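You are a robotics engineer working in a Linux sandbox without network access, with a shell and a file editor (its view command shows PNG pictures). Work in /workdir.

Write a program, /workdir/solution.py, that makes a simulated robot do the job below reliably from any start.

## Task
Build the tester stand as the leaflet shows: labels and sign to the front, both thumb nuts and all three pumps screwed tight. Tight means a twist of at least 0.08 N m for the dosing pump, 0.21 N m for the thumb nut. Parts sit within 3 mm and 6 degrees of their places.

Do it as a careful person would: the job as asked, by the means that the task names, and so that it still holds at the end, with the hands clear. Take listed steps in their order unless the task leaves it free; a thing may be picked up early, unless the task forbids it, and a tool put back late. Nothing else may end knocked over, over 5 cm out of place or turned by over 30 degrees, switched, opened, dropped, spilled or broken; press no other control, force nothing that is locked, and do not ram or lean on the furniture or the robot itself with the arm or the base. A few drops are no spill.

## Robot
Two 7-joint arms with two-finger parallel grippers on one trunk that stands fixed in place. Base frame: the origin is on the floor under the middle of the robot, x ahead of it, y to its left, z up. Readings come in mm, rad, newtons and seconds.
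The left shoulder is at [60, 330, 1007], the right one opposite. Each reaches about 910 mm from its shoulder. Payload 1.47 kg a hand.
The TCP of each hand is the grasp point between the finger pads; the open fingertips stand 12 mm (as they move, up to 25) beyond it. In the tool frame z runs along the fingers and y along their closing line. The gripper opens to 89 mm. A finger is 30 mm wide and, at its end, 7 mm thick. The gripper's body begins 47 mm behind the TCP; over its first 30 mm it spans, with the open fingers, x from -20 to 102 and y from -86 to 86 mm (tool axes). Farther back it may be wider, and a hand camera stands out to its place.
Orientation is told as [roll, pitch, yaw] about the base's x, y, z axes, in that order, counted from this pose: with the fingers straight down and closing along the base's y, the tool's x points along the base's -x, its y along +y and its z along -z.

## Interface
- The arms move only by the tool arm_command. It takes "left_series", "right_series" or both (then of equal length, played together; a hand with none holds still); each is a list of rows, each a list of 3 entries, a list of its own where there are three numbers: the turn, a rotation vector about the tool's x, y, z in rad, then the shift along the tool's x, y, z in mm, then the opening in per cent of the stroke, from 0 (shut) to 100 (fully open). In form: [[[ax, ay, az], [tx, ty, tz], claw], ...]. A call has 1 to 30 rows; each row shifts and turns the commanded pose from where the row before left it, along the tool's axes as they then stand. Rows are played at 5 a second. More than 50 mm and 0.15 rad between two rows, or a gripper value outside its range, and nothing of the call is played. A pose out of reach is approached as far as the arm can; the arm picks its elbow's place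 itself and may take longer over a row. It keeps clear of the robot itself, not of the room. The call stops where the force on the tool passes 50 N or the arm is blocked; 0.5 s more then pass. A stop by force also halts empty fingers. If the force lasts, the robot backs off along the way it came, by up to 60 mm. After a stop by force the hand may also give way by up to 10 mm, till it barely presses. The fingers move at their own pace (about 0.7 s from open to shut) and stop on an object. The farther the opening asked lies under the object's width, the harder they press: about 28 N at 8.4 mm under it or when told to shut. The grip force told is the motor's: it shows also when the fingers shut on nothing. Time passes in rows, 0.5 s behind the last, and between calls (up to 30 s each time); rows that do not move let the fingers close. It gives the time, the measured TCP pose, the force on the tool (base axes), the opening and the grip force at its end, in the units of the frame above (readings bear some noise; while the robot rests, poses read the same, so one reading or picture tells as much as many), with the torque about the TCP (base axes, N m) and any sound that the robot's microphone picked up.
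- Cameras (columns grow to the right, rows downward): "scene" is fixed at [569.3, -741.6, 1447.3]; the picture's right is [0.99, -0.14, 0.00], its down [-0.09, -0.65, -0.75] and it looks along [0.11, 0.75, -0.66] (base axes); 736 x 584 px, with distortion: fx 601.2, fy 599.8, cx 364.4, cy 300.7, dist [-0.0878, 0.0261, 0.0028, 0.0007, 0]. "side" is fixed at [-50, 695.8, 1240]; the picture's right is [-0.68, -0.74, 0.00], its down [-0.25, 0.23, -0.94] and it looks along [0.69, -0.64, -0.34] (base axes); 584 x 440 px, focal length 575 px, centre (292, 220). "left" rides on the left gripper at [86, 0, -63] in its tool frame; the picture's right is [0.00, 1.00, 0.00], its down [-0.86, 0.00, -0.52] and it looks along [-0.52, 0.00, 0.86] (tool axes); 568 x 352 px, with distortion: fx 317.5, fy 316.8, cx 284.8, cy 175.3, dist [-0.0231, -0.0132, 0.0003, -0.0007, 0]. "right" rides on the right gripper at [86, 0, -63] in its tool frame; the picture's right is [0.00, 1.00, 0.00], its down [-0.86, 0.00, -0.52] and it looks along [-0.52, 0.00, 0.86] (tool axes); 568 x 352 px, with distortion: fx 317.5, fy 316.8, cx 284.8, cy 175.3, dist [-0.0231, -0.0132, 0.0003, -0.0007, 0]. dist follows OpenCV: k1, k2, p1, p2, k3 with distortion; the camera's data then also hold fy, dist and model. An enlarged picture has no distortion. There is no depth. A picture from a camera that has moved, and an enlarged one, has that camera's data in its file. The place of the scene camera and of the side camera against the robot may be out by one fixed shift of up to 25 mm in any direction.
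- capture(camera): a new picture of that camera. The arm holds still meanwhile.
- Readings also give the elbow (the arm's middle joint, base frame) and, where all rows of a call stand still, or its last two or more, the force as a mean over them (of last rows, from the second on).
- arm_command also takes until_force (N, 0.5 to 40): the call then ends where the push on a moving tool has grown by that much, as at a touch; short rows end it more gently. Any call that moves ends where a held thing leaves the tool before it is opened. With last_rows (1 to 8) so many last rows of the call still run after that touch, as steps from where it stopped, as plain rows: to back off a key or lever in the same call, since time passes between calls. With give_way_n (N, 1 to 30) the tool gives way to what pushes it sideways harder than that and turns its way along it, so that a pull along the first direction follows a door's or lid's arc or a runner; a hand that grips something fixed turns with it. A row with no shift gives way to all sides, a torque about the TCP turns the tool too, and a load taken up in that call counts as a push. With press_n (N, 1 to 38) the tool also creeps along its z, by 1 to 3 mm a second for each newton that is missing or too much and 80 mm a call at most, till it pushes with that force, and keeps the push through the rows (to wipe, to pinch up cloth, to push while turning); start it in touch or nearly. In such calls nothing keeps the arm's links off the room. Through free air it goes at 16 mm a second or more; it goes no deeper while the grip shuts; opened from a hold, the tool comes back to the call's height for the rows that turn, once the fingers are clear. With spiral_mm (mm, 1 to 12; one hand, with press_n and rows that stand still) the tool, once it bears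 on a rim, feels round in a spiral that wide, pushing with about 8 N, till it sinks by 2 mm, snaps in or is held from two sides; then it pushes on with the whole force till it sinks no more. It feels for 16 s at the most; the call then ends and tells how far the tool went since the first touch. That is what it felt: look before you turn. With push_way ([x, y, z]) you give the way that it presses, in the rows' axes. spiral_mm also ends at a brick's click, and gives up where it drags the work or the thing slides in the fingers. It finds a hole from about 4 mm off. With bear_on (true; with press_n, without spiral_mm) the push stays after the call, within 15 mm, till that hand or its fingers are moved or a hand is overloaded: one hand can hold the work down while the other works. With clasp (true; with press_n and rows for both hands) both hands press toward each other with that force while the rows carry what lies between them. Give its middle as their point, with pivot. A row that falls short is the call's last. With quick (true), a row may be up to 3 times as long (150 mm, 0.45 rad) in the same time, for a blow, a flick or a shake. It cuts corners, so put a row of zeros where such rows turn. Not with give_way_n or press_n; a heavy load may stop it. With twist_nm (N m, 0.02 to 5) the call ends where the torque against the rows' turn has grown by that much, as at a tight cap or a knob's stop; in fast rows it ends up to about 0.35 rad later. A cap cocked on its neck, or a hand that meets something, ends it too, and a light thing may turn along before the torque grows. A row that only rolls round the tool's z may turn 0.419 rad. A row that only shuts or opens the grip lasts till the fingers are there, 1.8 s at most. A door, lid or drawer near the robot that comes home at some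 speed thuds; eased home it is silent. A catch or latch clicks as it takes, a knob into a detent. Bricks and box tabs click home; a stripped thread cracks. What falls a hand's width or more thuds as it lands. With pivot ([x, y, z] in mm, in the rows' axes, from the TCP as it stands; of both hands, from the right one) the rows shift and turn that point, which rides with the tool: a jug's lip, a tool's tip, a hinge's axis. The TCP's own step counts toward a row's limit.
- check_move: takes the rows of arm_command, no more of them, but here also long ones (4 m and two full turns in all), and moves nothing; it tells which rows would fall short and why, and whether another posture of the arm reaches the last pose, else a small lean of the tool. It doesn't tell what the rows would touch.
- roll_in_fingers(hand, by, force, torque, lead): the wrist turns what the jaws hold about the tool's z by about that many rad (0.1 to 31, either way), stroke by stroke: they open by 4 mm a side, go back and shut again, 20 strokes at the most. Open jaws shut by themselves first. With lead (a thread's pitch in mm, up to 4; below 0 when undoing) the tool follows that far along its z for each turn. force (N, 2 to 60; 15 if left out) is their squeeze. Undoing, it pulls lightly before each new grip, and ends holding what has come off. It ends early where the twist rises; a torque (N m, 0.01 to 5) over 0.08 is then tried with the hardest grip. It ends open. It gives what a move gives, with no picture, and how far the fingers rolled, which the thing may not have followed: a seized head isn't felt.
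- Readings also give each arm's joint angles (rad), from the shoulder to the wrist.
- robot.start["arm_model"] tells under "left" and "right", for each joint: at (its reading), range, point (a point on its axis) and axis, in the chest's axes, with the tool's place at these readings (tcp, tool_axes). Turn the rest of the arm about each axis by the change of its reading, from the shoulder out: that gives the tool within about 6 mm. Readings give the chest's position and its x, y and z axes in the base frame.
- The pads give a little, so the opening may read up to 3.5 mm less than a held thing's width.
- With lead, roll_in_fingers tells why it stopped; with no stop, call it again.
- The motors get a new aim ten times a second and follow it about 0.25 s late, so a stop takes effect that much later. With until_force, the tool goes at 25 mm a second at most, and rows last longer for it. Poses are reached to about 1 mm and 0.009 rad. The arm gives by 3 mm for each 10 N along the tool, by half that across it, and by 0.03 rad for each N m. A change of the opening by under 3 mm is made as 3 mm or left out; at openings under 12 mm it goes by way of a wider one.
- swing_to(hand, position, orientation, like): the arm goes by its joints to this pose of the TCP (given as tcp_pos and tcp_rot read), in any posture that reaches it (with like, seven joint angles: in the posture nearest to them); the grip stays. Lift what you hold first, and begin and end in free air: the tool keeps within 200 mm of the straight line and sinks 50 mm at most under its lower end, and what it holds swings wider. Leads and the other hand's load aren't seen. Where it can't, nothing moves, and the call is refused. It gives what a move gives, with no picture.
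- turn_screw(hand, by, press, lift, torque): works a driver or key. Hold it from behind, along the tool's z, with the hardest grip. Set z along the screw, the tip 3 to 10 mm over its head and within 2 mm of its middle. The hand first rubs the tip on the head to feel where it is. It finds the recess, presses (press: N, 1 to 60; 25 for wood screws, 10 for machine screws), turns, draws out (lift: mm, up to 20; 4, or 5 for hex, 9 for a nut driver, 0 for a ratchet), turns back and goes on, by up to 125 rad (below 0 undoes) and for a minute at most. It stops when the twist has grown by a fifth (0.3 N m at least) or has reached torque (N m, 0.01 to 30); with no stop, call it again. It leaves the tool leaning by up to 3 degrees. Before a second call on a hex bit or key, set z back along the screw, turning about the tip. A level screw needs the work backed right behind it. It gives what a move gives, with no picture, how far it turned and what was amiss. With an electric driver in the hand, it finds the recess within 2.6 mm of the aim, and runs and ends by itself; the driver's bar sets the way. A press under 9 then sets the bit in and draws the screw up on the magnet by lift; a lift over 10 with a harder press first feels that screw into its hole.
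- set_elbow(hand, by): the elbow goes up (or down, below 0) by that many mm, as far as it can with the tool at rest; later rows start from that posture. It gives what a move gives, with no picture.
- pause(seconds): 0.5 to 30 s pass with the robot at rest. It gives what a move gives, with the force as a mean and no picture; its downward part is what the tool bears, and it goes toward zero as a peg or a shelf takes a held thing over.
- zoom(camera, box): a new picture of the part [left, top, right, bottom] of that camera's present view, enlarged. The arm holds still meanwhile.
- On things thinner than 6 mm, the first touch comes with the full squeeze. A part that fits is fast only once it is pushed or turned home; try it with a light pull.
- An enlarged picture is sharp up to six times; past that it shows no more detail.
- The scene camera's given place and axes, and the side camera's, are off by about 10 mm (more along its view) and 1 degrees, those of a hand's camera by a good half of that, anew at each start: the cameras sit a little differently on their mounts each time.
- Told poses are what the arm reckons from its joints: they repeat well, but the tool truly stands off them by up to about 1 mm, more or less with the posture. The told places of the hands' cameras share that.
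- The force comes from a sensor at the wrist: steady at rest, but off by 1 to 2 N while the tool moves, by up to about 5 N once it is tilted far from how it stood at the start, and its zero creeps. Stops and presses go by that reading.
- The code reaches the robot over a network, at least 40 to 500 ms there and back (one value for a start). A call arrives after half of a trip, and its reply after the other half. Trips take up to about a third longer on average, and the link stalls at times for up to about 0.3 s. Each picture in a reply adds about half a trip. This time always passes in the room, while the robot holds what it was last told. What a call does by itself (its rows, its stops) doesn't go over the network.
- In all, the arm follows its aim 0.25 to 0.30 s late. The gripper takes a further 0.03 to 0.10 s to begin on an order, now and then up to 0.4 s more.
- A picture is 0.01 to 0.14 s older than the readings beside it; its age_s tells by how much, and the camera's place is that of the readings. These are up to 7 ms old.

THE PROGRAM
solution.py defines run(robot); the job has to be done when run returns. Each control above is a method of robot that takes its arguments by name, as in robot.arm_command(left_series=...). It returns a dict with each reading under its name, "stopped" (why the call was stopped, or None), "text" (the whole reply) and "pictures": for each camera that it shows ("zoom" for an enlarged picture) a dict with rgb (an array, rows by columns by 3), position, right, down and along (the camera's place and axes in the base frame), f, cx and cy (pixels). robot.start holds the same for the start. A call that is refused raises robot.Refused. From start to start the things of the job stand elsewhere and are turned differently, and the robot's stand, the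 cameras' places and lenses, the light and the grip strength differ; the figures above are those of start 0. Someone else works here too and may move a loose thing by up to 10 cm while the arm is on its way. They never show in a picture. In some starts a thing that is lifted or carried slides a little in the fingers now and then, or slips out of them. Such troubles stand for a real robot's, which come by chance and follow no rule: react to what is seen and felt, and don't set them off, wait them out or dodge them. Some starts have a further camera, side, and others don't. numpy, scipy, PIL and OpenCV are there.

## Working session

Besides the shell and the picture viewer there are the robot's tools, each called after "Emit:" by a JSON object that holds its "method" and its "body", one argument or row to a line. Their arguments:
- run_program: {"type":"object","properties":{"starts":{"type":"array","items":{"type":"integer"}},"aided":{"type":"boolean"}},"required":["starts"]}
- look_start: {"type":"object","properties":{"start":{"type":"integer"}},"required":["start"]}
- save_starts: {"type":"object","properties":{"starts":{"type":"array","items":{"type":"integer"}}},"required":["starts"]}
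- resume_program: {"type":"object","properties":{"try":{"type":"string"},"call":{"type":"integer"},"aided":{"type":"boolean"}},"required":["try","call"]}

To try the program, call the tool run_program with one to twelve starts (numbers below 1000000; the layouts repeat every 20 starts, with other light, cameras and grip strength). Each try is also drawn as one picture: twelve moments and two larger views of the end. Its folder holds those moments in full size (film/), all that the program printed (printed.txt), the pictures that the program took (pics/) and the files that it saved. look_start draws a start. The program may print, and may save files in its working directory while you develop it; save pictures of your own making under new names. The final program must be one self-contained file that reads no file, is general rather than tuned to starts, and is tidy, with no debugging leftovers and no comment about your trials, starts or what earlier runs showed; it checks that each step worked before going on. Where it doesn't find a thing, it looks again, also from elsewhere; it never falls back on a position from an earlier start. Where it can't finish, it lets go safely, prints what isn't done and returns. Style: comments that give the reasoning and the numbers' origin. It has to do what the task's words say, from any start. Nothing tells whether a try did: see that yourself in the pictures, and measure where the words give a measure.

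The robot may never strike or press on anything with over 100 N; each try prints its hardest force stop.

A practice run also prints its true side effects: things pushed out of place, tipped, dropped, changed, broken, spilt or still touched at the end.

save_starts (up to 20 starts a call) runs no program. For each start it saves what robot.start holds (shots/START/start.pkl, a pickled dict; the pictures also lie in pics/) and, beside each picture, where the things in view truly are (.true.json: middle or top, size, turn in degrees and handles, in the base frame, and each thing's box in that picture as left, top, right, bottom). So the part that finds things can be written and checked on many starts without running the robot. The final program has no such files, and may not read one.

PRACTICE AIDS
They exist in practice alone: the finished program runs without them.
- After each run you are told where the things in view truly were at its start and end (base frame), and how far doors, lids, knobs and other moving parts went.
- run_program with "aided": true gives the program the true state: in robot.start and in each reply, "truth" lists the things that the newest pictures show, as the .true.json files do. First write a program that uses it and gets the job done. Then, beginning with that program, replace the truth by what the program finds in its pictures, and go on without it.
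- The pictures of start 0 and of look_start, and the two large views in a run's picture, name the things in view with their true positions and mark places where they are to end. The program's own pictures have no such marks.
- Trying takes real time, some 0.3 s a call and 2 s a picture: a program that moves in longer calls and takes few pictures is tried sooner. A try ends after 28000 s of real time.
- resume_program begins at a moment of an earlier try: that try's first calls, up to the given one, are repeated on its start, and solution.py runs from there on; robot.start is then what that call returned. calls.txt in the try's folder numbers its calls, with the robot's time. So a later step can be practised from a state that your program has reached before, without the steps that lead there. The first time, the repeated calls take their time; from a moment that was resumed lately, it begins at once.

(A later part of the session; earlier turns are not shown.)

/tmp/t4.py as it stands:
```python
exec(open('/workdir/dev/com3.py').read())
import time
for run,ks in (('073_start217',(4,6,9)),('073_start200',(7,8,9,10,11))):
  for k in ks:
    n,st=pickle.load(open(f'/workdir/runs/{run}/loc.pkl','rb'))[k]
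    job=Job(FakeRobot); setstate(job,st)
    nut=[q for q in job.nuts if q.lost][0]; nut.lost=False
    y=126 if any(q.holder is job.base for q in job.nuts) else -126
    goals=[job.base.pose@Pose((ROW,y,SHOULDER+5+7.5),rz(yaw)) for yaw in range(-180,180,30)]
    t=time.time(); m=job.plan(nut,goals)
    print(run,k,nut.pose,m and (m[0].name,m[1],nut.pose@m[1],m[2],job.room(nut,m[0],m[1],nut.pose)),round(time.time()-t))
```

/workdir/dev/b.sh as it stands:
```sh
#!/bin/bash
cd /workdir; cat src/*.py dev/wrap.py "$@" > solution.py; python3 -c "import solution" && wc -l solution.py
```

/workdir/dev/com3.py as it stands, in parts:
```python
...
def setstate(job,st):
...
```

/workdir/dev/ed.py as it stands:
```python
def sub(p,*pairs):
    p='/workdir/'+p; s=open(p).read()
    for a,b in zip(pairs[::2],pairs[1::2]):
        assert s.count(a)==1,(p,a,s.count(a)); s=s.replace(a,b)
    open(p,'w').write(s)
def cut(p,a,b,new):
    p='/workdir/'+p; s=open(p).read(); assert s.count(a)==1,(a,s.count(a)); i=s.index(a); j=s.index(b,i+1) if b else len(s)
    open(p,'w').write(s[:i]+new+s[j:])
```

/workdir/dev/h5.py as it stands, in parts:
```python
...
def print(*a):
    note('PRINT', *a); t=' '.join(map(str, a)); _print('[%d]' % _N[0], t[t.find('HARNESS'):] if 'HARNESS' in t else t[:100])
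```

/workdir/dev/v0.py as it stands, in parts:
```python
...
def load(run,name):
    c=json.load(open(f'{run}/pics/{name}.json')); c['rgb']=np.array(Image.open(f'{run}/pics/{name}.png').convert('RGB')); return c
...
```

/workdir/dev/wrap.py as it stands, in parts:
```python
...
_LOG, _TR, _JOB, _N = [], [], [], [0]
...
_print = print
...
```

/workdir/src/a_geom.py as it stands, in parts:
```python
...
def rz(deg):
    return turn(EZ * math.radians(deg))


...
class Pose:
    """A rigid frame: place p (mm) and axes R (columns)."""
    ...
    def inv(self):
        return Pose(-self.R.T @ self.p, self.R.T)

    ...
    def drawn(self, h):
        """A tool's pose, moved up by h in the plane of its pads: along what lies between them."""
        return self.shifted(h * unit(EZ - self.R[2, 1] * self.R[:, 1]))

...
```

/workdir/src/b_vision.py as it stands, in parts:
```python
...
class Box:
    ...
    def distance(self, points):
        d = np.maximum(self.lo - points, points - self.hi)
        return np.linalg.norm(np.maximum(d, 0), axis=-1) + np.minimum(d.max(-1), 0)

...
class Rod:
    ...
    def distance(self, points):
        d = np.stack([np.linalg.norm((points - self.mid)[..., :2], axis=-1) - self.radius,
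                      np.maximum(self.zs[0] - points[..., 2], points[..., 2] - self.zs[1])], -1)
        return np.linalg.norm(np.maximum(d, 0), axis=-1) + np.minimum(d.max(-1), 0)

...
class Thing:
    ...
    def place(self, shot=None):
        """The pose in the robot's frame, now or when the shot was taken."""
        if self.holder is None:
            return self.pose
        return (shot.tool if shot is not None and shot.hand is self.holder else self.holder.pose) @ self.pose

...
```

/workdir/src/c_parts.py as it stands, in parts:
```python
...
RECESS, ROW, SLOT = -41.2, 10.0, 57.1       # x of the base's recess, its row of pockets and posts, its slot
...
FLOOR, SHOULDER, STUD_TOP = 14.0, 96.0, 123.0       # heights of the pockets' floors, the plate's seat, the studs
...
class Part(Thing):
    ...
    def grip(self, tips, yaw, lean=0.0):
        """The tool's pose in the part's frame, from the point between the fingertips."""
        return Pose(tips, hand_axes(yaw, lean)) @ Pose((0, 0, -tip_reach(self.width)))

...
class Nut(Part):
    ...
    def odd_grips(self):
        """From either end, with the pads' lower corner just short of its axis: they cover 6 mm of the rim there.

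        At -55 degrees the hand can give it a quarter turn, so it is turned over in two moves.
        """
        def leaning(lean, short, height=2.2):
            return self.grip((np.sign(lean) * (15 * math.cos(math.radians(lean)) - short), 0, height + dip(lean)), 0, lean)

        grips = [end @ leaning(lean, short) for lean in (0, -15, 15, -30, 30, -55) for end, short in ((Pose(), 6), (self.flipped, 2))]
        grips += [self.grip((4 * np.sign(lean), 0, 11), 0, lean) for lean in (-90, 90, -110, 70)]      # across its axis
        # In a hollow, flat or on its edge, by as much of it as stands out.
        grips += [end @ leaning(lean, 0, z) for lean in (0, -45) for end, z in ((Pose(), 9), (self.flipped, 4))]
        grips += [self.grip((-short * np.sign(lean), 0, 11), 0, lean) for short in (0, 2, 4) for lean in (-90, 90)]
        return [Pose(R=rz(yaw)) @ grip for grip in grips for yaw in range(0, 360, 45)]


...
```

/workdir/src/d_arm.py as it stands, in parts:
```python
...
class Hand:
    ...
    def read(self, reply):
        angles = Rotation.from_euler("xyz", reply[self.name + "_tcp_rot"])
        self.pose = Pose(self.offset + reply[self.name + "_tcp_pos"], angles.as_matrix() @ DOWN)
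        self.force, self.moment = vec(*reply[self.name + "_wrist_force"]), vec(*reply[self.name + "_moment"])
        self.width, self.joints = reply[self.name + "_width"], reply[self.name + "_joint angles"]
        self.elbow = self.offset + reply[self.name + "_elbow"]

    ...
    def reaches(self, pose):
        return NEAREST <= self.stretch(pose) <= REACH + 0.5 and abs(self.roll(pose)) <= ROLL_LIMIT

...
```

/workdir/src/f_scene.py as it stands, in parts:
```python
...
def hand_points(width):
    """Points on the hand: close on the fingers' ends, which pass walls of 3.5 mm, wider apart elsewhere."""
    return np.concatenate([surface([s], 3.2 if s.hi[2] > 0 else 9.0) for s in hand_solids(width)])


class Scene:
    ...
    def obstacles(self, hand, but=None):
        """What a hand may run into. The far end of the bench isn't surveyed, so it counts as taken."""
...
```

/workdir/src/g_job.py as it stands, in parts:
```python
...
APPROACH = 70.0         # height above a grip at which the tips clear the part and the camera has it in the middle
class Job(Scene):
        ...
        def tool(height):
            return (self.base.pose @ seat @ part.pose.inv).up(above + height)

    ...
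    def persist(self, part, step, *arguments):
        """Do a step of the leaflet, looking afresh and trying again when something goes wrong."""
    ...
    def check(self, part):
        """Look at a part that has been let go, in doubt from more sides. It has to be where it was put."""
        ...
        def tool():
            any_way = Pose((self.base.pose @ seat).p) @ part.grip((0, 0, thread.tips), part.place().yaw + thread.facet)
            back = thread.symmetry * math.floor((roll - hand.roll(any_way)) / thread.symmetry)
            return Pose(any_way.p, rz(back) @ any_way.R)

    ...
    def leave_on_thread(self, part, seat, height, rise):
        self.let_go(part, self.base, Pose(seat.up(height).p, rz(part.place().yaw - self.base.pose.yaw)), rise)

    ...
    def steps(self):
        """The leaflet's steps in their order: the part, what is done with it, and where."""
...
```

```bash
cd /workdir && cat > /tmp/t5.py <<'E'
exec(open('/workdir/dev/com3.py').read())
for run,ks in (('073_start217',(4,)),('073_start200',(7,8,10))):
  for k in ks:
    n,st=pickle.load(open(f'/workdir/runs/{run}/loc.pkl','rb'))[k]
    job=Job(FakeRobot); setstate(job,st)
    nut=[q for q in job.nuts if q.lost][0]; nut.lost=False
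    print(run,k,nut.pose,np.round(job.base.pose.inv(nut.pose(nut.middle)),1),job.tray.place())
    for short in (2,4):
      for lean in (-90,90,-70,70,-110,110):
        for yaw in (0,180):
          g=Pose(R=rz(yaw))@nut.grip((-short*np.sign(lean),0,11),0,lean); tool=nut.pose@g
          if tool.R[2,2]>-0.4: continue
          for h in job.hands:
            if not h.reaches(tool): continue
            pts=np.concatenate([tool.drawn(d)(hand_points(38)) for d in (0,25,50)])
            gs={t.name:round(t.distance(pts).min(),1) for t in job.obstacles(h,nut)}
            print('  ',short,lean,yaw,h.name,tool,{a:float(b) for a,b in gs.items() if b<5})
E
python3 /tmp/t5.py
```

```text
073_start217 4 (649.7, -13.3, 772.0; yaw -7.9, tilt 90.0) [-41.4 -13.7  30.2] (658.3, -0.9, 755.8; yaw -0.1, tilt 0.0)
   2 -90 180 left (660.6, -14.9, 798.8; yaw 172.1, tilt 0.0) {'base': 4.3, 'green bottle': -6.1, 'locking plate': -1.0, 'drip tray': 1.0}
   2 -90 180 right (660.6, -14.9, 798.8; yaw 172.1, tilt 0.0) {'base': 4.3, 'green bottle': -6.1, 'locking plate': -1.0, 'drip tray': 1.0}
   2 90 0 left (660.6, -14.9, 798.8; yaw -7.9, tilt 0.0) {'base': 4.3, 'green bottle': 3.4, 'locking plate': -1.0, 'drip tray': 1.0}
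   2 90 0 right (660.6, -14.9, 798.8; yaw -7.9, tilt 0.0) {'base': 4.3, 'green bottle': 3.4, 'locking plate': -1.0, 'drip tray': 1.0}
   2 -110 180 left (652.2, -13.7, 797.3; yaw 172.1, tilt 20.0) {'green bottle': 4.6, 'drip tray': -1.2}
   2 -110 180 right (652.2, -13.7, 797.3; yaw 172.1, tilt 20.0) {'green bottle': 4.6, 'drip tray': -1.2}
   2 110 0 left (652.2, -13.7, 797.3; yaw -7.9, tilt 20.0) {'drip tray': -1.2}
   2 110 0 right (652.2, -13.7, 797.3; yaw -7.9, tilt 20.0) {'drip tray': -1.2}
   4 -90 180 left (660.6, -14.9, 800.8; yaw 172.1, tilt 0.0) {'base': 4.3, 'green bottle': -6.1, 'locking plate': -2.0, 'drip tray': 3.0}
   4 -90 180 right (660.6, -14.9, 800.8; yaw 172.1, tilt 0.0) {'base': 4.3, 'green bottle': -6.1, 'locking plate': -2.0, 'drip tray': 3.0}
   4 90 0 left (660.6, -14.9, 800.8; yaw -7.9, tilt 0.0) {'base': 4.3, 'green bottle': 4.7, 'locking plate': -2.0, 'drip tray': 3.0}
   4 90 0 right (660.6, -14.9, 800.8; yaw -7.9, tilt 0.0) {'base': 4.3, 'green bottle': 4.7, 'locking plate': -2.0, 'drip tray': 3.0}
   4 -110 180 left (652.2, -13.7, 799.3; yaw 172.1, tilt 20.0) {'drip tray': -0.3}
   4 -110 180 right (652.2, -13.7, 799.3; yaw 172.1, tilt 20.0) {'drip tray': -0.3}
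   4 110 0 left (652.2, -13.7, 799.3; yaw -7.9, tilt 20.0) {'drip tray': -0.3}
   4 110 0 right (652.2, -13.7, 799.3; yaw -7.9, tilt 20.0) {'drip tray': -0.3}
073_start200 7 (651.6, -30.1, 770.3; yaw -20.1, tilt 90.0) [-38.4 -32.   30.6] (656.8, -1.0, 753.7; yaw -0.2, tilt 0.0)
   2 -90 180 left (661.9, -33.8, 797.1; yaw 159.9, tilt 0.0) {'base': -1.5, 'green bottle': -6.9, 'orange bottle': -5.0, 'locking plate': -2.4, 'drip tray': 1.4}
   2 -90 180 right (661.9, -33.8, 797.1; yaw 159.9, tilt 0.0) {'base': -1.5, 'green bottle': -6.9, 'orange bottle': -5.0, 'locking plate': -2.4, 'drip tray': 1.4}
   2 90 0 right (661.9, -33.8, 797.1; yaw -20.1, tilt 0.0) {'base': -1.5, 'green bottle': -6.9, 'locking plate': -2.4, 'drip tray': 1.4}
   2 -110 180 left (654.0, -30.9, 795.6; yaw 159.9, tilt 20.0) {'base': 1.5, 'green bottle': 1.6, 'locking plate': 0.2, 'drip tray': -1.2}
   2 -110 180 right (654.0, -30.9, 795.6; yaw 159.9, tilt 20.0) {'base': 1.5, 'green bottle': 1.6, 'locking plate': 0.2, 'drip tray': -1.2}
   2 110 0 left (654.0, -30.9, 795.6; yaw -20.1, tilt 20.0) {'base': 1.5, 'green bottle': 1.6, 'locking plate': 0.2, 'drip tray': -1.2}
   2 110 0 right (654.0, -30.9, 795.6; yaw -20.1, tilt 20.0) {'base': 1.5, 'green bottle': 1.6, 'locking plate': 0.2, 'drip tray': -1.2}
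   4 -90 180 left (661.9, -33.8, 799.1; yaw 159.9, tilt 0.0) {'base': -0.6, 'green bottle': -6.9, 'orange bottle': -5.0, 'locking plate': -1.6, 'drip tray': 3.4}
   4 -90 180 right (661.9, -33.8, 799.1; yaw 159.9, tilt 0.0) {'base': -0.6, 'green bottle': -6.9, 'orange bottle': -5.0, 'locking plate': -1.6, 'drip tray': 3.4}
   4 90 0 right (661.9, -33.8, 799.1; yaw -20.1, tilt 0.0) {'base': -0.6, 'green bottle': -6.9, 'locking plate': -1.6, 'drip tray': 3.4}
   4 -110 180 left (654.0, -30.9, 797.6; yaw 159.9, tilt 20.0) {'base': 3.5, 'green bottle': 1.6, 'locking plate': -0.1, 'drip tray': -1.2}
   4 -110 180 right (654.0, -30.9, 797.6; yaw 159.9, tilt 20.0) {'base': 3.5, 'green bottle': 1.6, 'locking plate': -0.1, 'drip tray': -1.2}
   4 110 0 left (654.0, -30.9, 797.6; yaw -20.1, tilt 20.0) {'base': 3.5, 'green bottle': 1.6, 'locking plate': -0.1, 'drip tray': -1.2}
   4 110 0 right (654.0, -30.9, 797.6; yaw -20.1, tilt 20.0) {'base': 3.5, 'green bottle': 1.6, 'locking plate': -0.1, 'drip tray': -1.2}
073_start200 8 (656.2, -23.6, 767.2; yaw -7.4, tilt 89.8) [-33.3 -23.7  27.5] (656.8, -1.0, 753.7; yaw -0.2, tilt 0.0)
   2 -90 180 left (667.2, -25.0, 794.0; yaw 172.6, tilt 0.2) {'base': -1.1, 'green bottle': -6.4, 'orange bottle': 2.6, 'locking plate': -2.3, 'drip tray': -1.1}
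   2 -90 180 right (667.2, -25.0, 794.0; yaw 172.6, tilt 0.2) {'base': -1.1, 'green bottle': -6.4, 'orange bottle': 2.6, 'locking plate': -2.3, 'drip tray': -1.1}
   2 90 0 left (667.2, -25.0, 794.0; yaw -7.4, tilt 0.2) {'base': -1.1, 'green bottle': -1.4, 'orange bottle': 2.6, 'locking plate': -2.3, 'drip tray': -1.1}
   2 90 0 right (667.2, -25.0, 794.0; yaw -7.4, tilt 0.2) {'base': -1.1, 'green bottle': -1.4, 'orange bottle': 2.6, 'locking plate': -2.3, 'drip tray': -1.1}
   2 -110 180 left (658.8, -23.9, 792.5; yaw 172.6, tilt 19.8) {'base': -0.7, 'green bottle': -0.3, 'locking plate': 2.9, 'drip tray': -0.8}
   2 -110 180 right (658.8, -23.9, 792.5; yaw 172.6, tilt 19.8) {'base': -0.7, 'green bottle': -0.3, 'locking plate': 2.9, 'drip tray': -0.8}
   2 110 0 left (658.8, -23.9, 792.5; yaw -7.4, tilt 19.8) {'base': -0.7, 'green bottle': 2.1, 'locking plate': 2.9, 'drip tray': -0.8}
   2 110 0 right (658.8, -23.9, 792.5; yaw -7.4, tilt 19.8) {'base': -0.7, 'green bottle': 2.1, 'locking plate': 2.9, 'drip tray': -0.8}
   4 -90 180 left (667.2, -25.0, 796.0; yaw 172.6, tilt 0.2) {'base': -1.1, 'green bottle': -6.4, 'orange bottle': 2.8, 'locking plate': -1.5, 'drip tray': 0.2}
   4 -90 180 right (667.2, -25.0, 796.0; yaw 172.6, tilt 0.2) {'base': -1.1, 'green bottle': -6.4, 'orange bottle': 2.8, 'locking plate': -1.5, 'drip tray': 0.2}
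   4 90 0 left (667.2, -25.0, 796.0; yaw -7.4, tilt 0.2) {'base': -1.1, 'green bottle': -1.5, 'orange bottle': 2.8, 'locking plate': -1.5, 'drip tray': 0.2}
   4 90 0 right (667.2, -25.0, 796.0; yaw -7.4, tilt 0.2) {'base': -1.1, 'green bottle': -1.5, 'orange bottle': 2.8, 'locking plate': -1.5, 'drip tray': 0.2}
   4 -110 180 left (658.8, -23.9, 794.5; yaw 172.6, tilt 19.8) {'base': 0.5, 'green bottle': 1.7, 'locking plate': 1.9, 'drip tray': 1.2}
   4 -110 180 right (658.8, -23.9, 794.5; yaw 172.6, tilt 19.8) {'base': 0.5, 'green bottle': 1.7, 'locking plate': 1.9, 'drip tray': 1.2}
   4 110 0 left (658.8, -23.9, 794.5; yaw -7.4, tilt 19.8) {'base': 0.5, 'green bottle': 2.1, 'locking plate': 1.9, 'drip tray': 1.2}
   4 110 0 right (658.8, -23.9, 794.5; yaw -7.4, tilt 19.8) {'base': 0.5, 'green bottle': 2.1, 'locking plate': 1.9, 'drip tray': 1.2}
073_start200 10 (655.4, -13.8, 767.8; yaw -4.9, tilt 89.3) [-34.2 -13.5  28. ] (656.8, -1.0, 753.7; yaw -0.2, tilt 0.0)
   2 -90 180 left (666.7, -14.8, 794.4; yaw 175.1, tilt 0.7) {'base': -1.6, 'green bottle': -7.3, 'orange bottle': 2.4, 'locking plate': -0.5, 'drip tray': -1.2}
   2 -90 180 right (666.7, -14.8, 794.4; yaw 175.1, tilt 0.7) {'base': -1.6, 'green bottle': -7.3, 'orange bottle': 2.4, 'locking plate': -0.5, 'drip tray': -1.2}
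   2 90 0 left (666.7, -14.8, 794.4; yaw -4.9, tilt 0.7) {'base': -1.6, 'green bottle': -0.8, 'orange bottle': 2.4, 'locking plate': -0.5, 'drip tray': -1.2}
   2 90 0 right (666.7, -14.8, 794.4; yaw -4.9, tilt 0.7) {'base': -1.6, 'green bottle': -0.8, 'orange bottle': 2.4, 'locking plate': -0.5, 'drip tray': -1.2}
   2 -110 180 left (658.2, -14.0, 793.0; yaw 175.1, tilt 19.3) {'base': -0.4, 'green bottle': -0.1, 'locking plate': 4.5, 'drip tray': 0.6}
   2 -110 180 right (658.2, -14.0, 793.0; yaw 175.1, tilt 19.3) {'base': -0.4, 'green bottle': -0.1, 'locking plate': 4.5, 'drip tray': 0.6}
   2 110 0 left (658.2, -14.0, 793.0; yaw -4.9, tilt 19.3) {'base': -0.4, 'green bottle': 4.0, 'locking plate': 4.5, 'drip tray': 0.6}
   2 110 0 right (658.2, -14.0, 793.0; yaw -4.9, tilt 19.3) {'base': -0.4, 'green bottle': 4.0, 'locking plate': 4.5, 'drip tray': 0.6}
   4 -90 180 left (666.7, -14.8, 796.4; yaw 175.1, tilt 0.7) {'base': -1.6, 'green bottle': -7.3, 'orange bottle': 2.7, 'locking plate': -1.4, 'drip tray': 0.6}
   4 -90 180 right (666.7, -14.8, 796.4; yaw 175.1, tilt 0.7) {'base': -1.6, 'green bottle': -7.3, 'orange bottle': 2.7, 'locking plate': -1.4, 'drip tray': 0.6}
   4 90 0 left (666.7, -14.8, 796.4; yaw -4.9, tilt 0.7) {'base': -1.6, 'green bottle': 1.2, 'orange bottle': 2.7, 'locking plate': -1.4, 'drip tray': 0.6}
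   4 90 0 right (666.7, -14.8, 796.4; yaw -4.9, tilt 0.7) {'base': -1.6, 'green bottle': 1.2, 'orange bottle': 2.7, 'locking plate': -1.4, 'drip tray': 0.6}
   4 -110 180 left (658.2, -14.0, 795.0; yaw 175.1, tilt 19.3) {'base': 1.6, 'green bottle': 1.8, 'locking plate': 4.1, 'drip tray': 2.0}
   4 -110 180 right (658.2, -14.0, 795.0; yaw 175.1, tilt 19.3) {'base': 1.6, 'green bottle': 1.8, 'locking plate': 4.1, 'drip tray': 2.0}
   4 110 0 left (658.2, -14.0, 795.0; yaw -4.9, tilt 19.3) {'base': 1.6, 'green bottle': 4.0, 'locking plate': 4.1, 'drip tray': 2.0}
   4 110 0 right (658.2, -14.0, 795.0; yaw -4.9, tilt 19.3) {'base': 1.6, 'green bottle': 4.0, 'locking plate': 4.1, 'drip tray': 2.0}
```

```bash
cd /workdir && python3 - <<'E'
exec(open('/workdir/dev/ed.py').read())
sub('src/c_parts.py',
'''for short in (0, 2, 4) for lean in (-90, 90)]''','''for short in (2.5, 4.5, 6) for lean in (90, -100, 102, 112)]''')
E
python3 /tmp/t4.py
```

```text
073_start217 4 (649.7, -13.3, 772.0; yaw -7.9, tilt 90.0) ('right', (-30.3, 0.0, 5.8; yaw -0.0, tilt 78.0), (655.5, -14.2, 802.3; yaw -7.9, tilt 12.0), (541.5, -220.0, 756.3; yaw -0.0, tilt 90.0), np.float64(1.8578970231013727)) 9
073_start217 6 (653.4, 17.9, 771.8; yaw -6.0, tilt 89.9) ('left', (-26.8, 0.0, 5.8; yaw -0.0, tilt 78.0), (659.3, 17.3, 798.6; yaw -6.0, tilt 11.9), (544.0, 214.0, 756.3; yaw 45.0, tilt 90.0), np.float64(2.6874613852880715)) 10
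073_start217 9 (650.3, 25.5, 771.8; yaw -3.2, tilt 90.0) ('left', (-26.8, 0.0, 5.8; yaw -0.0, tilt 78.0), (656.1, 25.2, 798.6; yaw -3.2, tilt 12.0), (544.0, 214.0, 756.3; yaw 45.0, tilt 90.0), np.float64(1.843830376418524)) 10
073_start200 7 (651.6, -30.1, 770.3; yaw -20.1, tilt 90.0) None 32
073_start200 8 (656.2, -23.6, 767.2; yaw -7.4, tilt 89.8) ('right', (-27.5, 0.0, 1.7; yaw -0.0, tilt 68.0), (658.0, -23.8, 794.7; yaw -7.4, tilt 21.8), (541.5, -220.0, 755.0; yaw -0.0, tilt 90.0), np.float64(1.2819483336852715)) 10
073_start200 9 (656.0, -23.2, 768.1; yaw -7.9, tilt 88.2) ('right', (-27.5, 0.0, 1.7; yaw -0.0, tilt 68.0), (658.5, -23.5, 795.6; yaw -7.9, tilt 20.2), (541.5, -220.0, 755.0; yaw -0.0, tilt 90.0), np.float64(1.4986558000202705)) 10
073_start200 10 (655.4, -13.8, 767.8; yaw -4.9, tilt 89.3) ('right', (-27.5, 0.0, 1.7; yaw -0.0, tilt 68.0), (657.4, -14.0, 795.2; yaw -4.9, tilt 21.3), (541.5, -220.0, 755.0; yaw -0.0, tilt 90.0), np.float64(2.4952952407570588)) 10
073_start200 11 (653.0, -3.3, 770.0; yaw -4.9, tilt 90.0) ('right', (-29.0, 0.0, 1.7; yaw -0.0, tilt 68.0), (654.7, -3.4, 799.0; yaw -4.9, tilt 22.0), (541.5, -220.0, 755.0; yaw -0.0, tilt 90.0), np.float64(5.465192202737756)) 9
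```

```bash
cd /workdir && cat > dev/x33.py <<'E'
def _noscrew(self, part, seat):
    if part.holder in self.hands:
        self.leave_on_thread(part, seat, part.thread.start, APPROACH); self.check(part)
Job.screw = _noscrew
_loc = Scene.locate
def _loc2(self, part):
    _loc(self, part); _print('[%d] found' % _N[0], part.name, part.pose, np.round(part.pose.R[:, 2], 1))
Scene.locate = _loc2
TRIES=4
def experiment(job):
    part=[p for p in job.parts if p.lost][0]
    try:
        if isinstance(part,Nut):
            y=126 if any(q.holder is job.base for q in job.nuts) else -126
            job.persist(part,job.fit_nut,[Pose((ROW, y, SHOULDER + 5), rz(yaw)) for yaw in sorted(range(-180, 180, 30), key=abs)])
        else:
            job.persist(*[s for s in job.steps() if s[0] is part][0])
        _print('DONE')
    except Hopeless as e: print(e)
E
python3 dev/res.py 073_start217 L3 dev/x33.py | cut -c1-60
```

```text
2371 solution.py
resume 073_start217 call 230 [37, 100, 164, 230, 249, 267, 2
```

Emit:
{"method": "resume_program", "body": {
  "try": "073_start217",
  "call": 230
}}

```text
start 217: the program ran to its end; ended at 764 s after 83 calls; force stops 0; side effects: none; picture: runs/076_start217/film.png
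truly, at the start (base frame, mm): tester bottle middle [595.0, 301.0, 792.0], turned -98.0 degrees; tester bottle middle [594.0, 372.0, 792.0], turned -114.0 degrees; tester bottle middle [558.0, 213.0, 792.0], turned -78.0 degrees; locking plate middle [685.0, 330.0, 758.0], turned -90.0 degrees; drip tray middle [620.0, -292.0, 749.0], turned -93.0 degrees; tester sign middle [770.0, 290.0, 841.0], turned -90.0 degrees; dosing pump middle [748.0, -230.0, 812.0], turned -90.0 degrees; dosing pump middle [748.0, -300.0, 812.0], turned -90.0 degrees; dosing pump middle [748.0, -370.0, 812.0], turned -90.0 degrees; thumb nut middle [541.0, -251.0, 748.0], turned -91.0 degrees; thumb nut middle [555.0, -326.0, 748.0], turned -90.0 degrees; tester stand base middle [700.0, 0.0, 801.0], turned -90.0 degrees
truly, at the end (base frame, mm): 
[13] found thumb nut (649.9, -13.8, 772.0; yaw -6.6, tilt 90.0) [ 1.  -0.1 -0. ]
[20] trouble: the fingers shut to 15.5 mm on the thumb nut
[33] found thumb nut (651.3, -13.5, 772.0; yaw -7.3, tilt 90.0) [ 1.  -0.1 -0. ]
[40] trouble: the fingers shut to 15.1 mm on the thumb nut
[49] found thumb nut (653.8, -15.1, 771.9; yaw -3.1, tilt 90.0) [ 1.  -0.1 -0. ]
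[58] trouble: the right hand stopped: stopped in row 7 (right hand): the held thing left the tool; the commanded po
[72] found thumb nut (582.5, -74.0, 754.0; yaw 161.6, tilt 90.0) [-0.9  0.3 -0. ]
[80] trouble: the right hand stopped: stopped in row 5 (right hand): the held thing left the tool; the commanded po
[83] the thumb nut could not be fitted
calls 83 shots 20 wall 234
```

```bash
cd /workdir && dev/T 076_start217 13 83 | grep -v cand | cut -c1-200
```

```text
13 capt l shot 3
   # found thumb nut (649.9, -13.8, 772.0; yaw -6.6, tilt 90.0) [ 1.  -0.1 -0. ]
   # plan thumb nut right grip (-30.3, 0.0, 5.8; yaw -0.0, tilt 78.0) tool (655.7, -14.5, 802.3; yaw -6.6, tilt 12.0) to (541.5, -220.0, 756.3; yaw -0.0, tilt 90.0) (547.3, -220.0, 786.6; ya
14 l n=19  (480.1, 400.3, 1021.5; yaw 180.0, tilt 0.5) F[-0.1  0.2 -0.1] w=88.9
15 r n=25  (656.6, -14.0, 872.1; yaw -6.5, tilt 12.3) F[ 0.   0.2 -0.1] w=88.9
16 capt r shot 4
17 r n=1  (656.5, -14.2, 871.8; yaw -6.6, tilt 12.3) F[ 0.1  0.3 -0.1] w=38.9
18 r n=2  (655.1, -14.5, 857.7; yaw -6.5, tilt 11.9) F[ 0.   0.1 -0.3] w=38.9
19 r n=15 {'until_force': 4.0} (655.3, -14.8, 802.2; yaw -6.1, tilt 11.9) F[-0.1  0.2  0. ] w=38.9
20 r n=1  (656.1, -13.9, 805.8; yaw -6.1, tilt 12.1) F[-0.4  0.   4.2] w=15.5
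   # PRINT trouble: the fingers shut to 15.5 mm on the thumb nut
21 r n=1  (656.0, -14.0, 805.8; yaw -6.1, tilt 12.1) F[-0.2  0.  -0.1] w=38.2
22 r n=6  (654.7, -14.2, 872.4; yaw -6.1, tilt 12.1) F[ 0.   0.3 -0.2] w=38.2
   # ==== LOCATE 1 thumb nut call 22 shot 5
23 r n=5  (532.7, -11.9, 989.7; yaw -0.2, tilt 3.6) F[ 0.1 -0.2  0.3] w=88.9
24 capt r shot 5
25 r n=25  (480.9, -399.9, 1021.7; yaw -179.8, tilt 0.2) F[-0.2  0.3 -0.2] w=88.9
26 l n=12  (667.7, 58.7, 988.8; yaw -100.2, tilt 6.3) F[-0.3  0.3  0.1] w=88.9
27 capt l shot 6
28 l n=30  (642.3, -24.6, 878.3; yaw 37.6, tilt 3.7) F[ 0.1  0.7 -0.3] w=88.9
29 l n=2  (641.3, -27.3, 873.7; yaw 30.1, tilt 3.9) F[-0.1  0.1  0. ] w=88.9
30 capt l shot 7
31 l n=30  (643.0, -7.2, 899.2; yaw -119.8, tilt 4.0) F[-0.1  0.5  0.1] w=88.9
32 l n=13  (643.6, -0.3, 874.0; yaw -45.0, tilt 4.2) F[-0.2  0.4 -0.1] w=88.9
33 capt l shot 8
   # found thumb nut (651.3, -13.5, 772.0; yaw -7.3, tilt 90.0) [ 1.  -0.1 -0. ]
   # plan thumb nut right grip (-30.3, 0.0, 5.8; yaw -0.0, tilt 78.0) tool (657.1, -14.2, 802.3; yaw -7.3, tilt 12.0) to (541.5, -220.0, 756.3; yaw -0.0, tilt 90.0) (547.3, -220.0, 786.6; ya
34 l n=20  (478.9, 398.8, 1024.1; yaw -179.9, tilt 0.3) F[ 0.1  0.2 -0.2] w=88.9
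35 r n=25  (658.1, -14.1, 873.8; yaw -7.6, tilt 12.2) F[-0.2  0.2 -0.2] w=88.9
36 capt r shot 9
37 r n=1  (658.0, -14.4, 873.7; yaw -7.6, tilt 12.2) F[-0.2  0.2 -0.3] w=38.9
38 r n=4  (657.7, -15.5, 857.9; yaw 9.4, tilt 12.0) F[-0.1  0.1 -0.1] w=38.9
39 r n=15 {'until_force': 4.0} (658.4, -15.9, 801.5; yaw 9.3, tilt 12.0) F[-0.1  0.3 -0.2] w=38.9
40 r n=1  (659.9, -15.4, 806.1; yaw 9.3, tilt 12.3) F[-0.2  0.2  4.5] w=15.1
   # PRINT trouble: the fingers shut to 15.1 mm on the thumb nut
41 r n=1  (659.8, -15.4, 805.7; yaw 9.3, tilt 12.3) F[-0.1  0.  -0.1] w=38.2
42 r n=6  (658.6, -15.7, 871.5; yaw 9.3, tilt 11.9) F[ 0.   0.  -0.4] w=38.2
   # ==== LOCATE 2 thumb nut call 42 shot 10
43 r n=5  (534.7, -10.9, 988.9; yaw -0.1, tilt 4.0) F[ 0.   0.1 -0.1] w=88.9
44 capt r shot 10
45 r n=25  (478.8, -401.2, 1020.8; yaw -180.0, tilt 0.3) F[-0.2  0.3 -0.2] w=88.9
46 l n=12  (671.1, 58.3, 991.0; yaw -99.9, tilt 5.9) F[ 0.1  0.  -0.1] w=88.9
47 capt l shot 11
48 l n=9  (645.5, -0.1, 873.7; yaw -44.9, tilt 3.9) F[ 0.   0.2 -0.3] w=88.9
49 capt l shot 12
   # found thumb nut (653.8, -15.1, 771.9; yaw -3.1, tilt 90.0) [ 1.  -0.1 -0. ]
   # plan thumb nut right grip (-29.0, 0.0, 1.7; yaw -0.0, tilt 68.0) tool (655.5, -15.1, 800.9; yaw -3.1, tilt 22.0) to (541.5, -220.0, 756.3; yaw -0.0, tilt 90.0) (543.2, -220.0, 785.4; ya
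50 l n=20  (479.7, 400.0, 1021.3; yaw 179.8, tilt 0.3) F[ 0.3  0.3 -0.1] w=88.9
51 r n=25  (656.5, -14.8, 871.7; yaw -3.0, tilt 22.2) F[0.  0.  0.1] w=88.9
52 capt r shot 13
53 r n=1  (656.4, -14.9, 871.8; yaw -3.1, tilt 22.3) F[0.  0.  0.1] w=38.9
54 r n=2  (655.0, -15.0, 856.2; yaw -3.0, tilt 21.8) F[ 0.  -0.1 -0.1] w=38.9
55 r n=15 {'until_force': 4.0} (655.3, -14.3, 800.5; yaw -3.6, tilt 21.8) F[0. 0. 0.] w=38.9
56 r n=1  (655.2, -14.4, 800.2; yaw -3.6, tilt 21.8) F[-0.2  0.  -0.1] w=25.6
57 r n=9 {'until_force': 12.0} (654.7, -14.6, 831.6; yaw -3.6, tilt 21.8) F[ 0.1  0.2 -0.7] w=25.6
58 r n=13  (595.1, -124.4, 831.8; yaw -1.2, tilt 22.5) F[0.2 0.7 0. ] w=14.8 STOP row 7 (right hand): the held thing left the tool; the commanded pose is now the measured one
   # PRINT trouble: the right hand stopped: row 7 (right hand): the held thing left the tool; the commanded pose is now the measured one
59 r n=2  (595.1, -124.6, 831.8; yaw -1.2, tilt 22.4) F[ 0.1  0.2 -0.1] w=14.8
60 r n=1  (595.2, -124.5, 831.7; yaw -1.2, tilt 22.4) F[ 0.1  0.1 -0.2] w=38.9
61 r n=6  (594.5, -124.1, 901.9; yaw -1.2, tilt 22.4) F[-0.2  0.2 -0.1] w=38.9
   # ==== LOCATE 3 thumb nut call 61 shot 14
62 r n=5  (475.8, -122.0, 988.7; yaw -0.1, tilt 4.1) F[ 0.1 -0.2 -0.1] w=88.9
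63 capt r shot 14
64 r n=15  (616.4, -56.9, 979.0; yaw -99.9, tilt 6.1) F[ 0.1  0.  -0.3] w=88.9
65 capt r shot 15
66 r n=28  (563.5, -85.3, 844.6; yaw 60.0, tilt 3.8) F[ 0.   0.  -0.1] w=88.9
67 capt r shot 16
68 r n=30  (567.8, -58.7, 842.5; yaw -81.5, tilt 3.9) F[-0.2 -0.2  0.1] w=88.9
69 r n=4  (568.5, -55.7, 843.0; yaw -59.7, tilt 4.0) F[ 0.  -0.1  0. ] w=88.9
70 capt r shot 17
71 r n=19  (589.9, -77.0, 843.7; yaw 169.9, tilt 4.0) F[-0.3 -0.2 -0.1] w=88.9
72 capt r shot 18
   # found thumb nut (582.5, -74.0, 754.0; yaw 161.6, tilt 90.0) [-0.9  0.3 -0. ]
   # plan thumb nut right grip (-17.7, 0.0, 28.7; yaw 180.0, tilt 55.0) tool (555.3, -65.0, 771.7; yaw -18.4, tilt 35.0) to (709.6, 125.1, 850.3; yaw -0.1, tilt 0.0) (691.9, 125.1, 879.0; ya
73 r n=25  (555.4, -65.0, 842.0; yaw -18.3, tilt 35.1) F[ 0.1 -0.1  0.1] w=88.9
74 capt r shot 19
75 r n=1  (555.3, -65.1, 841.7; yaw -18.3, tilt 35.1) F[ 0.  -0.1  0.1] w=39.2
76 r n=2  (554.5, -65.4, 826.6; yaw -18.3, tilt 35.1) F[ 0.1  0.1 -0.1] w=38.9
77 r n=15 {'until_force': 4.0} (555.3, -63.4, 772.3; yaw -18.3, tilt 35.1) F[0.3 0.  0. ] w=38.9
78 r n=1  (556.1, -63.3, 772.8; yaw -18.2, tilt 34.9) F[-0.3 -0.2  0.6] w=25.9
79 r n=9 {'until_force': 12.0} (554.3, -64.6, 801.2; yaw -18.2, tilt 34.9) F[ 0.2  0.  -0.7] w=25.9
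80 r n=26  (581.4, -27.9, 826.8; yaw -49.1, tilt 17.7) F[ 0.1 -0.1  0. ] w=14.0 STOP row 5 (right hand): the held thing left the tool; the commanded pose is now the measured one
   # PRINT trouble: the right hand stopped: row 5 (right hand): the held thing left the tool; the commanded pose is now the measured one
81 r n=2  (581.3, -28.1, 826.8; yaw -48.9, tilt 17.8) F[ 0.1 -0.1 -0.1] w=14.0
82 r n=1  (581.3, -28.1, 826.8; yaw -48.9, tilt 17.8) F[ 0.  -0.1  0. ] w=38.9
83 r n=6  (581.5, -28.1, 897.0; yaw -48.9, tilt 17.8) F[ 0.1  0.  -0.1] w=38.9
   # PRINT the thumb nut could not be fitted
```

```bash
cd /workdir && python3 - <<'E'
exec(open('/workdir/dev/ed.py').read())
sub('src/c_parts.py',
'''for short in (2.5, 4.5, 6) for lean in (90, -100, 102, 112)]''','''for short in (2.5, 4, 5.3) for lean in (112, 102, -100, 90)]''')
E
sed -i 's/^TRIES=4/TRIES=6/' dev/x33.py; python3 dev/res.py 073_start200 L6 dev/x33.py | cut -c1-60
```

```text
2371 solution.py
resume 073_start200 call 325 [60, 105, 196, 215, 238, 282, 3
```

Emit:
{"method": "resume_program", "body": {
  "try": "073_start200",
  "call": 325
}}

```text
start 200: the program ran to its end; ended at 1164 s after 83 calls; force stops 0; side effects: none; picture: runs/077_start200/film.png
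truly, at the start (base frame, mm): tester bottle middle [586.0, 307.0, 792.0], turned -70.0 degrees; tester bottle middle [567.0, 406.0, 792.0], turned -103.0 degrees; tester bottle middle [568.0, 216.0, 792.0], turned -81.0 degrees; locking plate middle [685.0, 330.0, 758.0], turned -90.0 degrees; drip tray middle [638.0, -281.0, 749.0], turned -87.0 degrees; tester sign middle [770.0, 290.0, 841.0], turned -90.0 degrees; dosing pump middle [748.0, -230.0, 812.0], turned -90.0 degrees; dosing pump middle [748.0, -300.0, 812.0], turned -90.0 degrees; dosing pump middle [748.0, -370.0, 812.0], turned -90.0 degrees; thumb nut middle [558.0, -235.0, 748.0], turned -74.0 degrees; thumb nut middle [586.0, -297.0, 748.0], turned -90.0 degrees
truly, at the end (base frame, mm): tester bottle middle [710.0, 71.0, 806.0], turned -90.0 degrees; tester bottle middle [710.0, -1.0, 806.0], turned -90.0 degrees; tester bottle middle [710.0, -72.0, 806.0], turned -90.0 degrees; locking plate middle [710.0, 1.0, 839.0], turned 90.0 degrees; drip tray middle [660.0, 0.0, 763.0], turned -90.0 degrees; tester sign middle [772.0, 290.0, 841.0], turned -90.0 degrees; dosing pump middle [748.0, -230.0, 812.0], turned -90.0 degrees; dosing pump middle [748.0, -300.0, 812.0], turned -90.0 degrees; dosing pump middle [748.0, -370.0, 812.0], turned -90.0 degrees; thumb nut middle [710.0, 126.0, 858.0], turned -68.0 degrees; thumb nut middle [710.0, -126.0, 858.0], turned -96.0 degrees; tester stand base middle [700.0, 0.0, 801.0], turned -90.0 degrees
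[10] found thumb nut (655.4, -35.2, 777.6; yaw 1.2, tilt 49.4) [ 0.8  0.  -0.7]
[12] trouble: the thumb nut is not where it was
[21] found thumb nut (651.9, -30.8, 769.7; yaw -15.3, tilt 90.0) [ 1.  -0.3 -0. ]
[36] found thumb nut (656.6, -22.3, 768.5; yaw -5.7, tilt 89.5) [ 1.  -0.1 -0. ]
[60] found thumb nut (539.6, -219.2, 751.8; yaw -1.7, tilt 89.9) [ 1. -0. -0.]
DONE
calls 83 shots 20 wall 301
```

```bash
cd /workdir && python3 dev/res.py 073_start216 L0 dev/x33.py | cut -c1-60
```

```text
2371 solution.py
resume 073_start216 call 37 [37, 56, 74, 92, 110, 132, 150, 
```

Emit:
{"method": "resume_program", "body": {
  "try": "073_start216",
  "call": 37
}}

```text
start 216: the program ran to its end; ended at 255 s after 57 calls; force stops 0; side effects: none; picture: runs/078_start216/film.png
truly, at the start (base frame, mm): tester bottle middle [578.0, 288.0, 792.0], turned -100.0 degrees; tester bottle middle [595.0, 357.0, 792.0], turned -98.0 degrees; tester bottle middle [583.0, 154.0, 792.0], turned -88.0 degrees; locking plate middle [685.0, 330.0, 758.0], turned -90.0 degrees; drip tray middle [680.0, -269.0, 749.0], turned -89.0 degrees; tester sign middle [770.0, 290.0, 841.0], turned -90.0 degrees; dosing pump middle [748.0, -230.0, 812.0], turned -90.0 degrees; dosing pump middle [748.0, -300.0, 812.0], turned -90.0 degrees; dosing pump middle [748.0, -370.0, 812.0], turned -90.0 degrees; thumb nut middle [541.0, -176.0, 748.0], turned -105.0 degrees; thumb nut middle [581.0, -315.0, 748.0], turned -68.0 degrees; tester stand base middle [700.0, 0.0, 801.0], turned -90.0 degrees
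truly, at the end (base frame, mm): tester bottle middle [578.0, 288.0, 792.0], turned -100.0 degrees; tester bottle middle [595.0, 357.0, 792.0], turned -98.0 degrees; tester bottle middle [583.0, 154.0, 792.0], turned -88.0 degrees; locking plate middle [685.0, 330.0, 758.0], turned -90.0 degrees; drip tray middle [659.0, -1.0, 763.0], turned -90.0 degrees; tester sign middle [770.0, 290.0, 841.0], turned -90.0 degrees; dosing pump middle [748.0, -230.0, 812.0], turned -90.0 degrees; dosing pump middle [748.0, -300.0, 812.0], turned -90.0 degrees; dosing pump middle [748.0, -370.0, 812.0], turned -90.0 degrees; thumb nut middle [541.0, -176.0, 748.0], turned -105.0 degrees; thumb nut middle [581.0, -315.0, 748.0], turned -68.0 degrees; tester stand base middle [700.0, 0.0, 801.0], turned -90.0 degrees; leaflet middle [997.0, -101.0, 873.0], turned -80.0 degrees
[12] found drip tray (600.1, -52.8, 758.9; yaw 177.7, tilt 90.0) [-1.  0.  0.]
[36] found drip tray (609.4, -53.4, 741.1; yaw 178.3, tilt 0.1) [0. 0. 1.]
DONE
calls 57 shots 15 wall 143
```

```bash
cd /workdir && python3 dev/res.py 073_start213 L0 dev/x33.py | cut -c1-60
```

```text
2371 solution.py
resume 073_start213 call 40 [40, 57, 78, 96, 114, 134, 152, 
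```

Emit:
{"method": "resume_program", "body": {
  "try": "073_start213",
  "call": 40
}}

```text
start 213: the program ran to its end; ended at 258 s after 53 calls; force stops 0; side effects: none; picture: runs/079_start213/film.png
truly, at the start (base frame, mm): tester bottle middle [556.0, 307.0, 792.0], turned -67.0 degrees; tester bottle middle [563.0, 403.0, 792.0], turned -116.0 degrees; tester bottle middle [558.0, 123.0, 792.0], turned -114.0 degrees; locking plate middle [685.0, 330.0, 758.0], turned -90.0 degrees; drip tray middle [652.0, -301.0, 749.0], turned -88.0 degrees; tester sign middle [770.0, 290.0, 841.0], turned -90.0 degrees; dosing pump middle [748.0, -230.0, 812.0], turned -90.0 degrees; dosing pump middle [748.0, -300.0, 812.0], turned -90.0 degrees; dosing pump middle [748.0, -370.0, 812.0], turned -90.0 degrees; thumb nut middle [576.0, -226.0, 748.0], turned -114.0 degrees; thumb nut middle [531.0, -307.0, 748.0], turned -97.0 degrees; tester stand base middle [700.0, 0.0, 801.0], turned -90.0 degrees
truly, at the end (base frame, mm): tester bottle middle [556.0, 307.0, 792.0], turned -67.0 degrees; tester bottle middle [563.0, 403.0, 792.0], turned -116.0 degrees; tester bottle middle [558.0, 123.0, 792.0], turned -114.0 degrees; locking plate middle [685.0, 330.0, 758.0], turned -90.0 degrees; drip tray middle [659.0, -1.0, 763.0], turned -90.0 degrees; tester sign middle [770.0, 290.0, 841.0], turned -90.0 degrees; dosing pump middle [748.0, -230.0, 812.0], turned -90.0 degrees; dosing pump middle [748.0, -300.0, 812.0], turned -90.0 degrees; dosing pump middle [748.0, -370.0, 812.0], turned -90.0 degrees; thumb nut middle [577.0, -225.0, 748.0], turned -114.0 degrees; thumb nut middle [531.0, -307.0, 748.0], turned -97.0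 degrees; tester stand base middle [700.0, 0.0, 801.0], turned -90.0 degrees; leaflet middle [931.0, 113.0, 873.0], turned -99.0 degrees
[12] found drip tray (588.8, -229.5, 757.7; yaw 6.0, tilt 89.8) [ 1.   0.1 -0. ]
[35] found drip tray (624.9, -227.4, 739.3; yaw 10.9, tilt 0.1) [ 0. -0.  1.]
DONE
calls 53 shots 15 wall 142
```

```bash
cd /workdir && python3 dev/res.py 073_start215 L8 dev/x33.py | cut -c1-60
```

```text
2371 solution.py
resume 073_start215 call 346 [37, 80, 105, 193, 213, 232, 27
```

Emit:
{"method": "resume_program", "body": {
  "try": "073_start215",
  "call": 346
}}

```text
start 215: the program ran to its end; ended at 992 s after 37 calls; force stops 0; side effects: none; picture: runs/080_start215/film.png
truly, at the start (base frame, mm): tester bottle middle [586.0, 317.0, 792.0], turned -107.0 degrees; tester bottle middle [552.0, 394.0, 792.0], turned -83.0 degrees; tester bottle middle [563.0, 150.0, 792.0], turned -84.0 degrees; locking plate middle [685.0, 330.0, 758.0], turned -90.0 degrees; drip tray middle [678.0, -286.0, 749.0], turned -92.0 degrees; tester sign middle [770.0, 290.0, 841.0], turned -90.0 degrees; dosing pump middle [748.0, -230.0, 812.0], turned -90.0 degrees; dosing pump middle [748.0, -300.0, 812.0], turned -90.0 degrees; dosing pump middle [748.0, -370.0, 812.0], turned -90.0 degrees; thumb nut middle [532.0, -169.0, 748.0], turned -125.0 degrees; thumb nut middle [598.0, -239.0, 748.0], turned -72.0 degrees; tester stand base middle [700.0, 0.0, 801.0], turned -90.0 degrees
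truly, at the end (base frame, mm): tester bottle middle [710.0, 71.0, 806.0], turned -90.0 degrees; tester bottle middle [711.0, 0.0, 806.0], turned -90.0 degrees; tester bottle middle [710.0, -73.0, 806.0], turned -90.0 degrees; locking plate middle [710.0, 0.0, 839.0], turned -90.0 degrees; drip tray middle [658.0, -1.0, 763.0], turned 90.0 degrees; tester sign middle [772.0, 290.0, 841.0], turned -90.0 degrees; dosing pump middle [748.0, -230.0, 812.0], turned -90.0 degrees; dosing pump middle [748.0, -300.0, 812.0], turned -90.0 degrees; dosing pump middle [748.0, -370.0, 812.0], turned -90.0 degrees; thumb nut middle [710.0, 126.0, 858.0], turned 112.0 degrees; thumb nut middle [710.0, -126.0, 858.0], turned -57.0 degrees; tester stand base middle [700.0, 0.0, 801.0], turned -90.0 degrees; leaflet middle [1001.0, 43.0, 873.0], turned -89.0 degrees
[14] found thumb nut (542.5, -224.0, 753.9; yaw -0.3, tilt 90.0) [ 1. -0. -0.]
DONE
calls 37 shots 9 wall 92
```

```bash
cd /workdir && for f in runs/0{29,3[0-9],4[0-9],5[0-9],6[0-9],74}_start*/printed.txt; do d=$(dirname $f); if grep -q HARNESS $f $d/trace.txt 2>/dev/null; then continue; fi; n=$(head -c 400 $d/calls.txt | grep -c .); grep -hE 'trouble|Given' $f | sed -E "s/^\[[0-9]+\] //; s/[0-9.]+/N/g" | cut -c1-90 | sort -u | sed "s|^|$(basename $d) |"; done > /tmp/tr.txt; cut -d' ' -f2- /tmp/tr.txt | sort | uniq -c | sort -rn | head -40; grep -E 'slid' /tmp/tr.txt; dev/T 068_start145 478 492 | cut -c1-200
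```

```text
     12 trouble: the sign is not in its seat
     10 trouble: the fingers shut to N mm on the thumb nut
      8 trouble: the right hand stopped: stopped in row N (right hand): the held thing left the to
      8 trouble: the left hand stopped: stopped in row N (left hand): the held thing left the tool
      7 trouble: the thumb nut stopped N mm above its seat
      7 trouble: the sign is not where it was
      7 trouble: the fingers shut to N mm on the locking plate
      7 trouble: no hand can take the sign where it is
      6 trouble: the thumb nut is not where it was
      5 trouble: the fingers met something above the dosing pump
      4 trouble: the orange bottle stopped N mm above its seat
      4 trouble: the fingers shut to N mm on the drip tray
      4 trouble: the fingers met something above the drip tray
      4 trouble: the dosing pump stopped N mm above its seat
      3 trouble: the stand can't be made out
      2 trouble: the right hand stopped: fell short of its pose
      2 trouble: the green bottle stopped N mm above its seat
      1 trouble: the thumb nut does not come tight
      1 trouble: the stand is not where it was
      1 trouble: the sign does not get any nearer to its place
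      1 trouble: the right hand stopped: stopped in row N (right hand): the force on the tool pass
      1 trouble: the orange bottle is not where it was
      1 trouble: the locking plate is not where it was
      1 trouble: the left hand stopped: fell short of its pose
      1 trouble: the green bottle does not look as it should in the fingers
      1 trouble: the fingers shut to N mm on the orange bottle
      1 trouble: the fingers met something above the sign
      1 trouble: the drip tray is not in its seat
      1 trouble: the dosing pump does not look as it should in the fingers
      1 trouble: no hand can take the thumb nut where it is
      1 trouble: no hand can take the locking plate where it is
      1 trouble: no hand can bring the sign from where it is to its place
      1 trouble: no hand can bring the dosing pump from where it is to its place
      1 Given up: the sign could not be fittedN Not done: signN
      1 Given up: the green bottle could not be fittedN Not done: green bottle, locking plate, thu
      1 Given up: the dosing pump could not be fittedN Not done: dosing pump, signN
      1 Given up: the dosing pump could not be fittedN Not done: dosing pump, dosing pump, signN
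478 l n=30  (678.9, 94.0, 966.0; yaw -140.7, tilt 14.8) F[-1.3  0.5  0.1] w=88.7
479 l n=10  (705.5, 100.1, 969.6; yaw -75.0, tilt 13.9) F[-1.2 -0.1  0.1] w=88.7
480 capt l shot 68
   # nozzle 0.2 0.91
   # ==== STEP sign call 480
   # plan sign left grip (0.0, -44.2, 181.8; yaw 90.0, tilt 50.0) tool (770.0, 246.6, 926.6; yaw 89.9, tilt 50.0) to (756.3, -0.3, 752.8; yaw 0.1, tilt 0.0) (756.4, -44.5, 934.6; yaw 90.1, t
481 l n=30  (769.7, 245.9, 997.1; yaw 89.7, tilt 49.7) F[-1.   0.   0.1] w=88.7
482 capt l shot 69
483 l n=1  (769.6, 245.9, 997.2; yaw 89.8, tilt 49.6) F[-1.   0.   0.1] w=16.3
484 l n=2  (770.3, 245.5, 981.4; yaw 89.8, tilt 49.4) F[-1.2  0.3 -0.1] w=16.3
485 l n=15 {'until_force': 4.0} (773.2, 246.2, 927.1; yaw 89.5, tilt 50.0) F[-0.9  0.1 -0.1] w=16.3
486 l n=1  (770.9, 246.0, 926.7; yaw 89.9, tilt 50.0) F[-4.8  0.4  0.6] w=4.4
487 l n=9 {'until_force': 12.0} (769.2, 245.1, 955.9; yaw 89.2, tilt 49.9) F[-1.3  0.2 -0.5] w=4.0
488 l n=15  (765.8, 169.3, 968.5; yaw 89.4, tilt 48.9) F[-0.9 -0.1  0. ] w=0.0 STOP row 5 (left hand): the held thing left the tool; the commanded pose is now the measured one
   # PRINT trouble: the left hand stopped: row 5 (left hand): the held thing left the tool; the commanded pose is now the measured one
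489 l n=2  (765.8, 169.3, 968.6; yaw 89.4, tilt 48.9) F[-1.  -0.1  0.1] w=0.0
490 l n=1  (765.8, 169.3, 968.6; yaw 89.4, tilt 48.9) F[-0.9 -0.1  0.1] w=16.0
   # ==== LOCATE 1 sign call 490 shot 70
491 l n=14  (645.2, 187.9, 995.2; yaw 15.0, tilt 4.1) F[-1.1  0.1 -0.3] w=88.7
492 capt l shot 70
```

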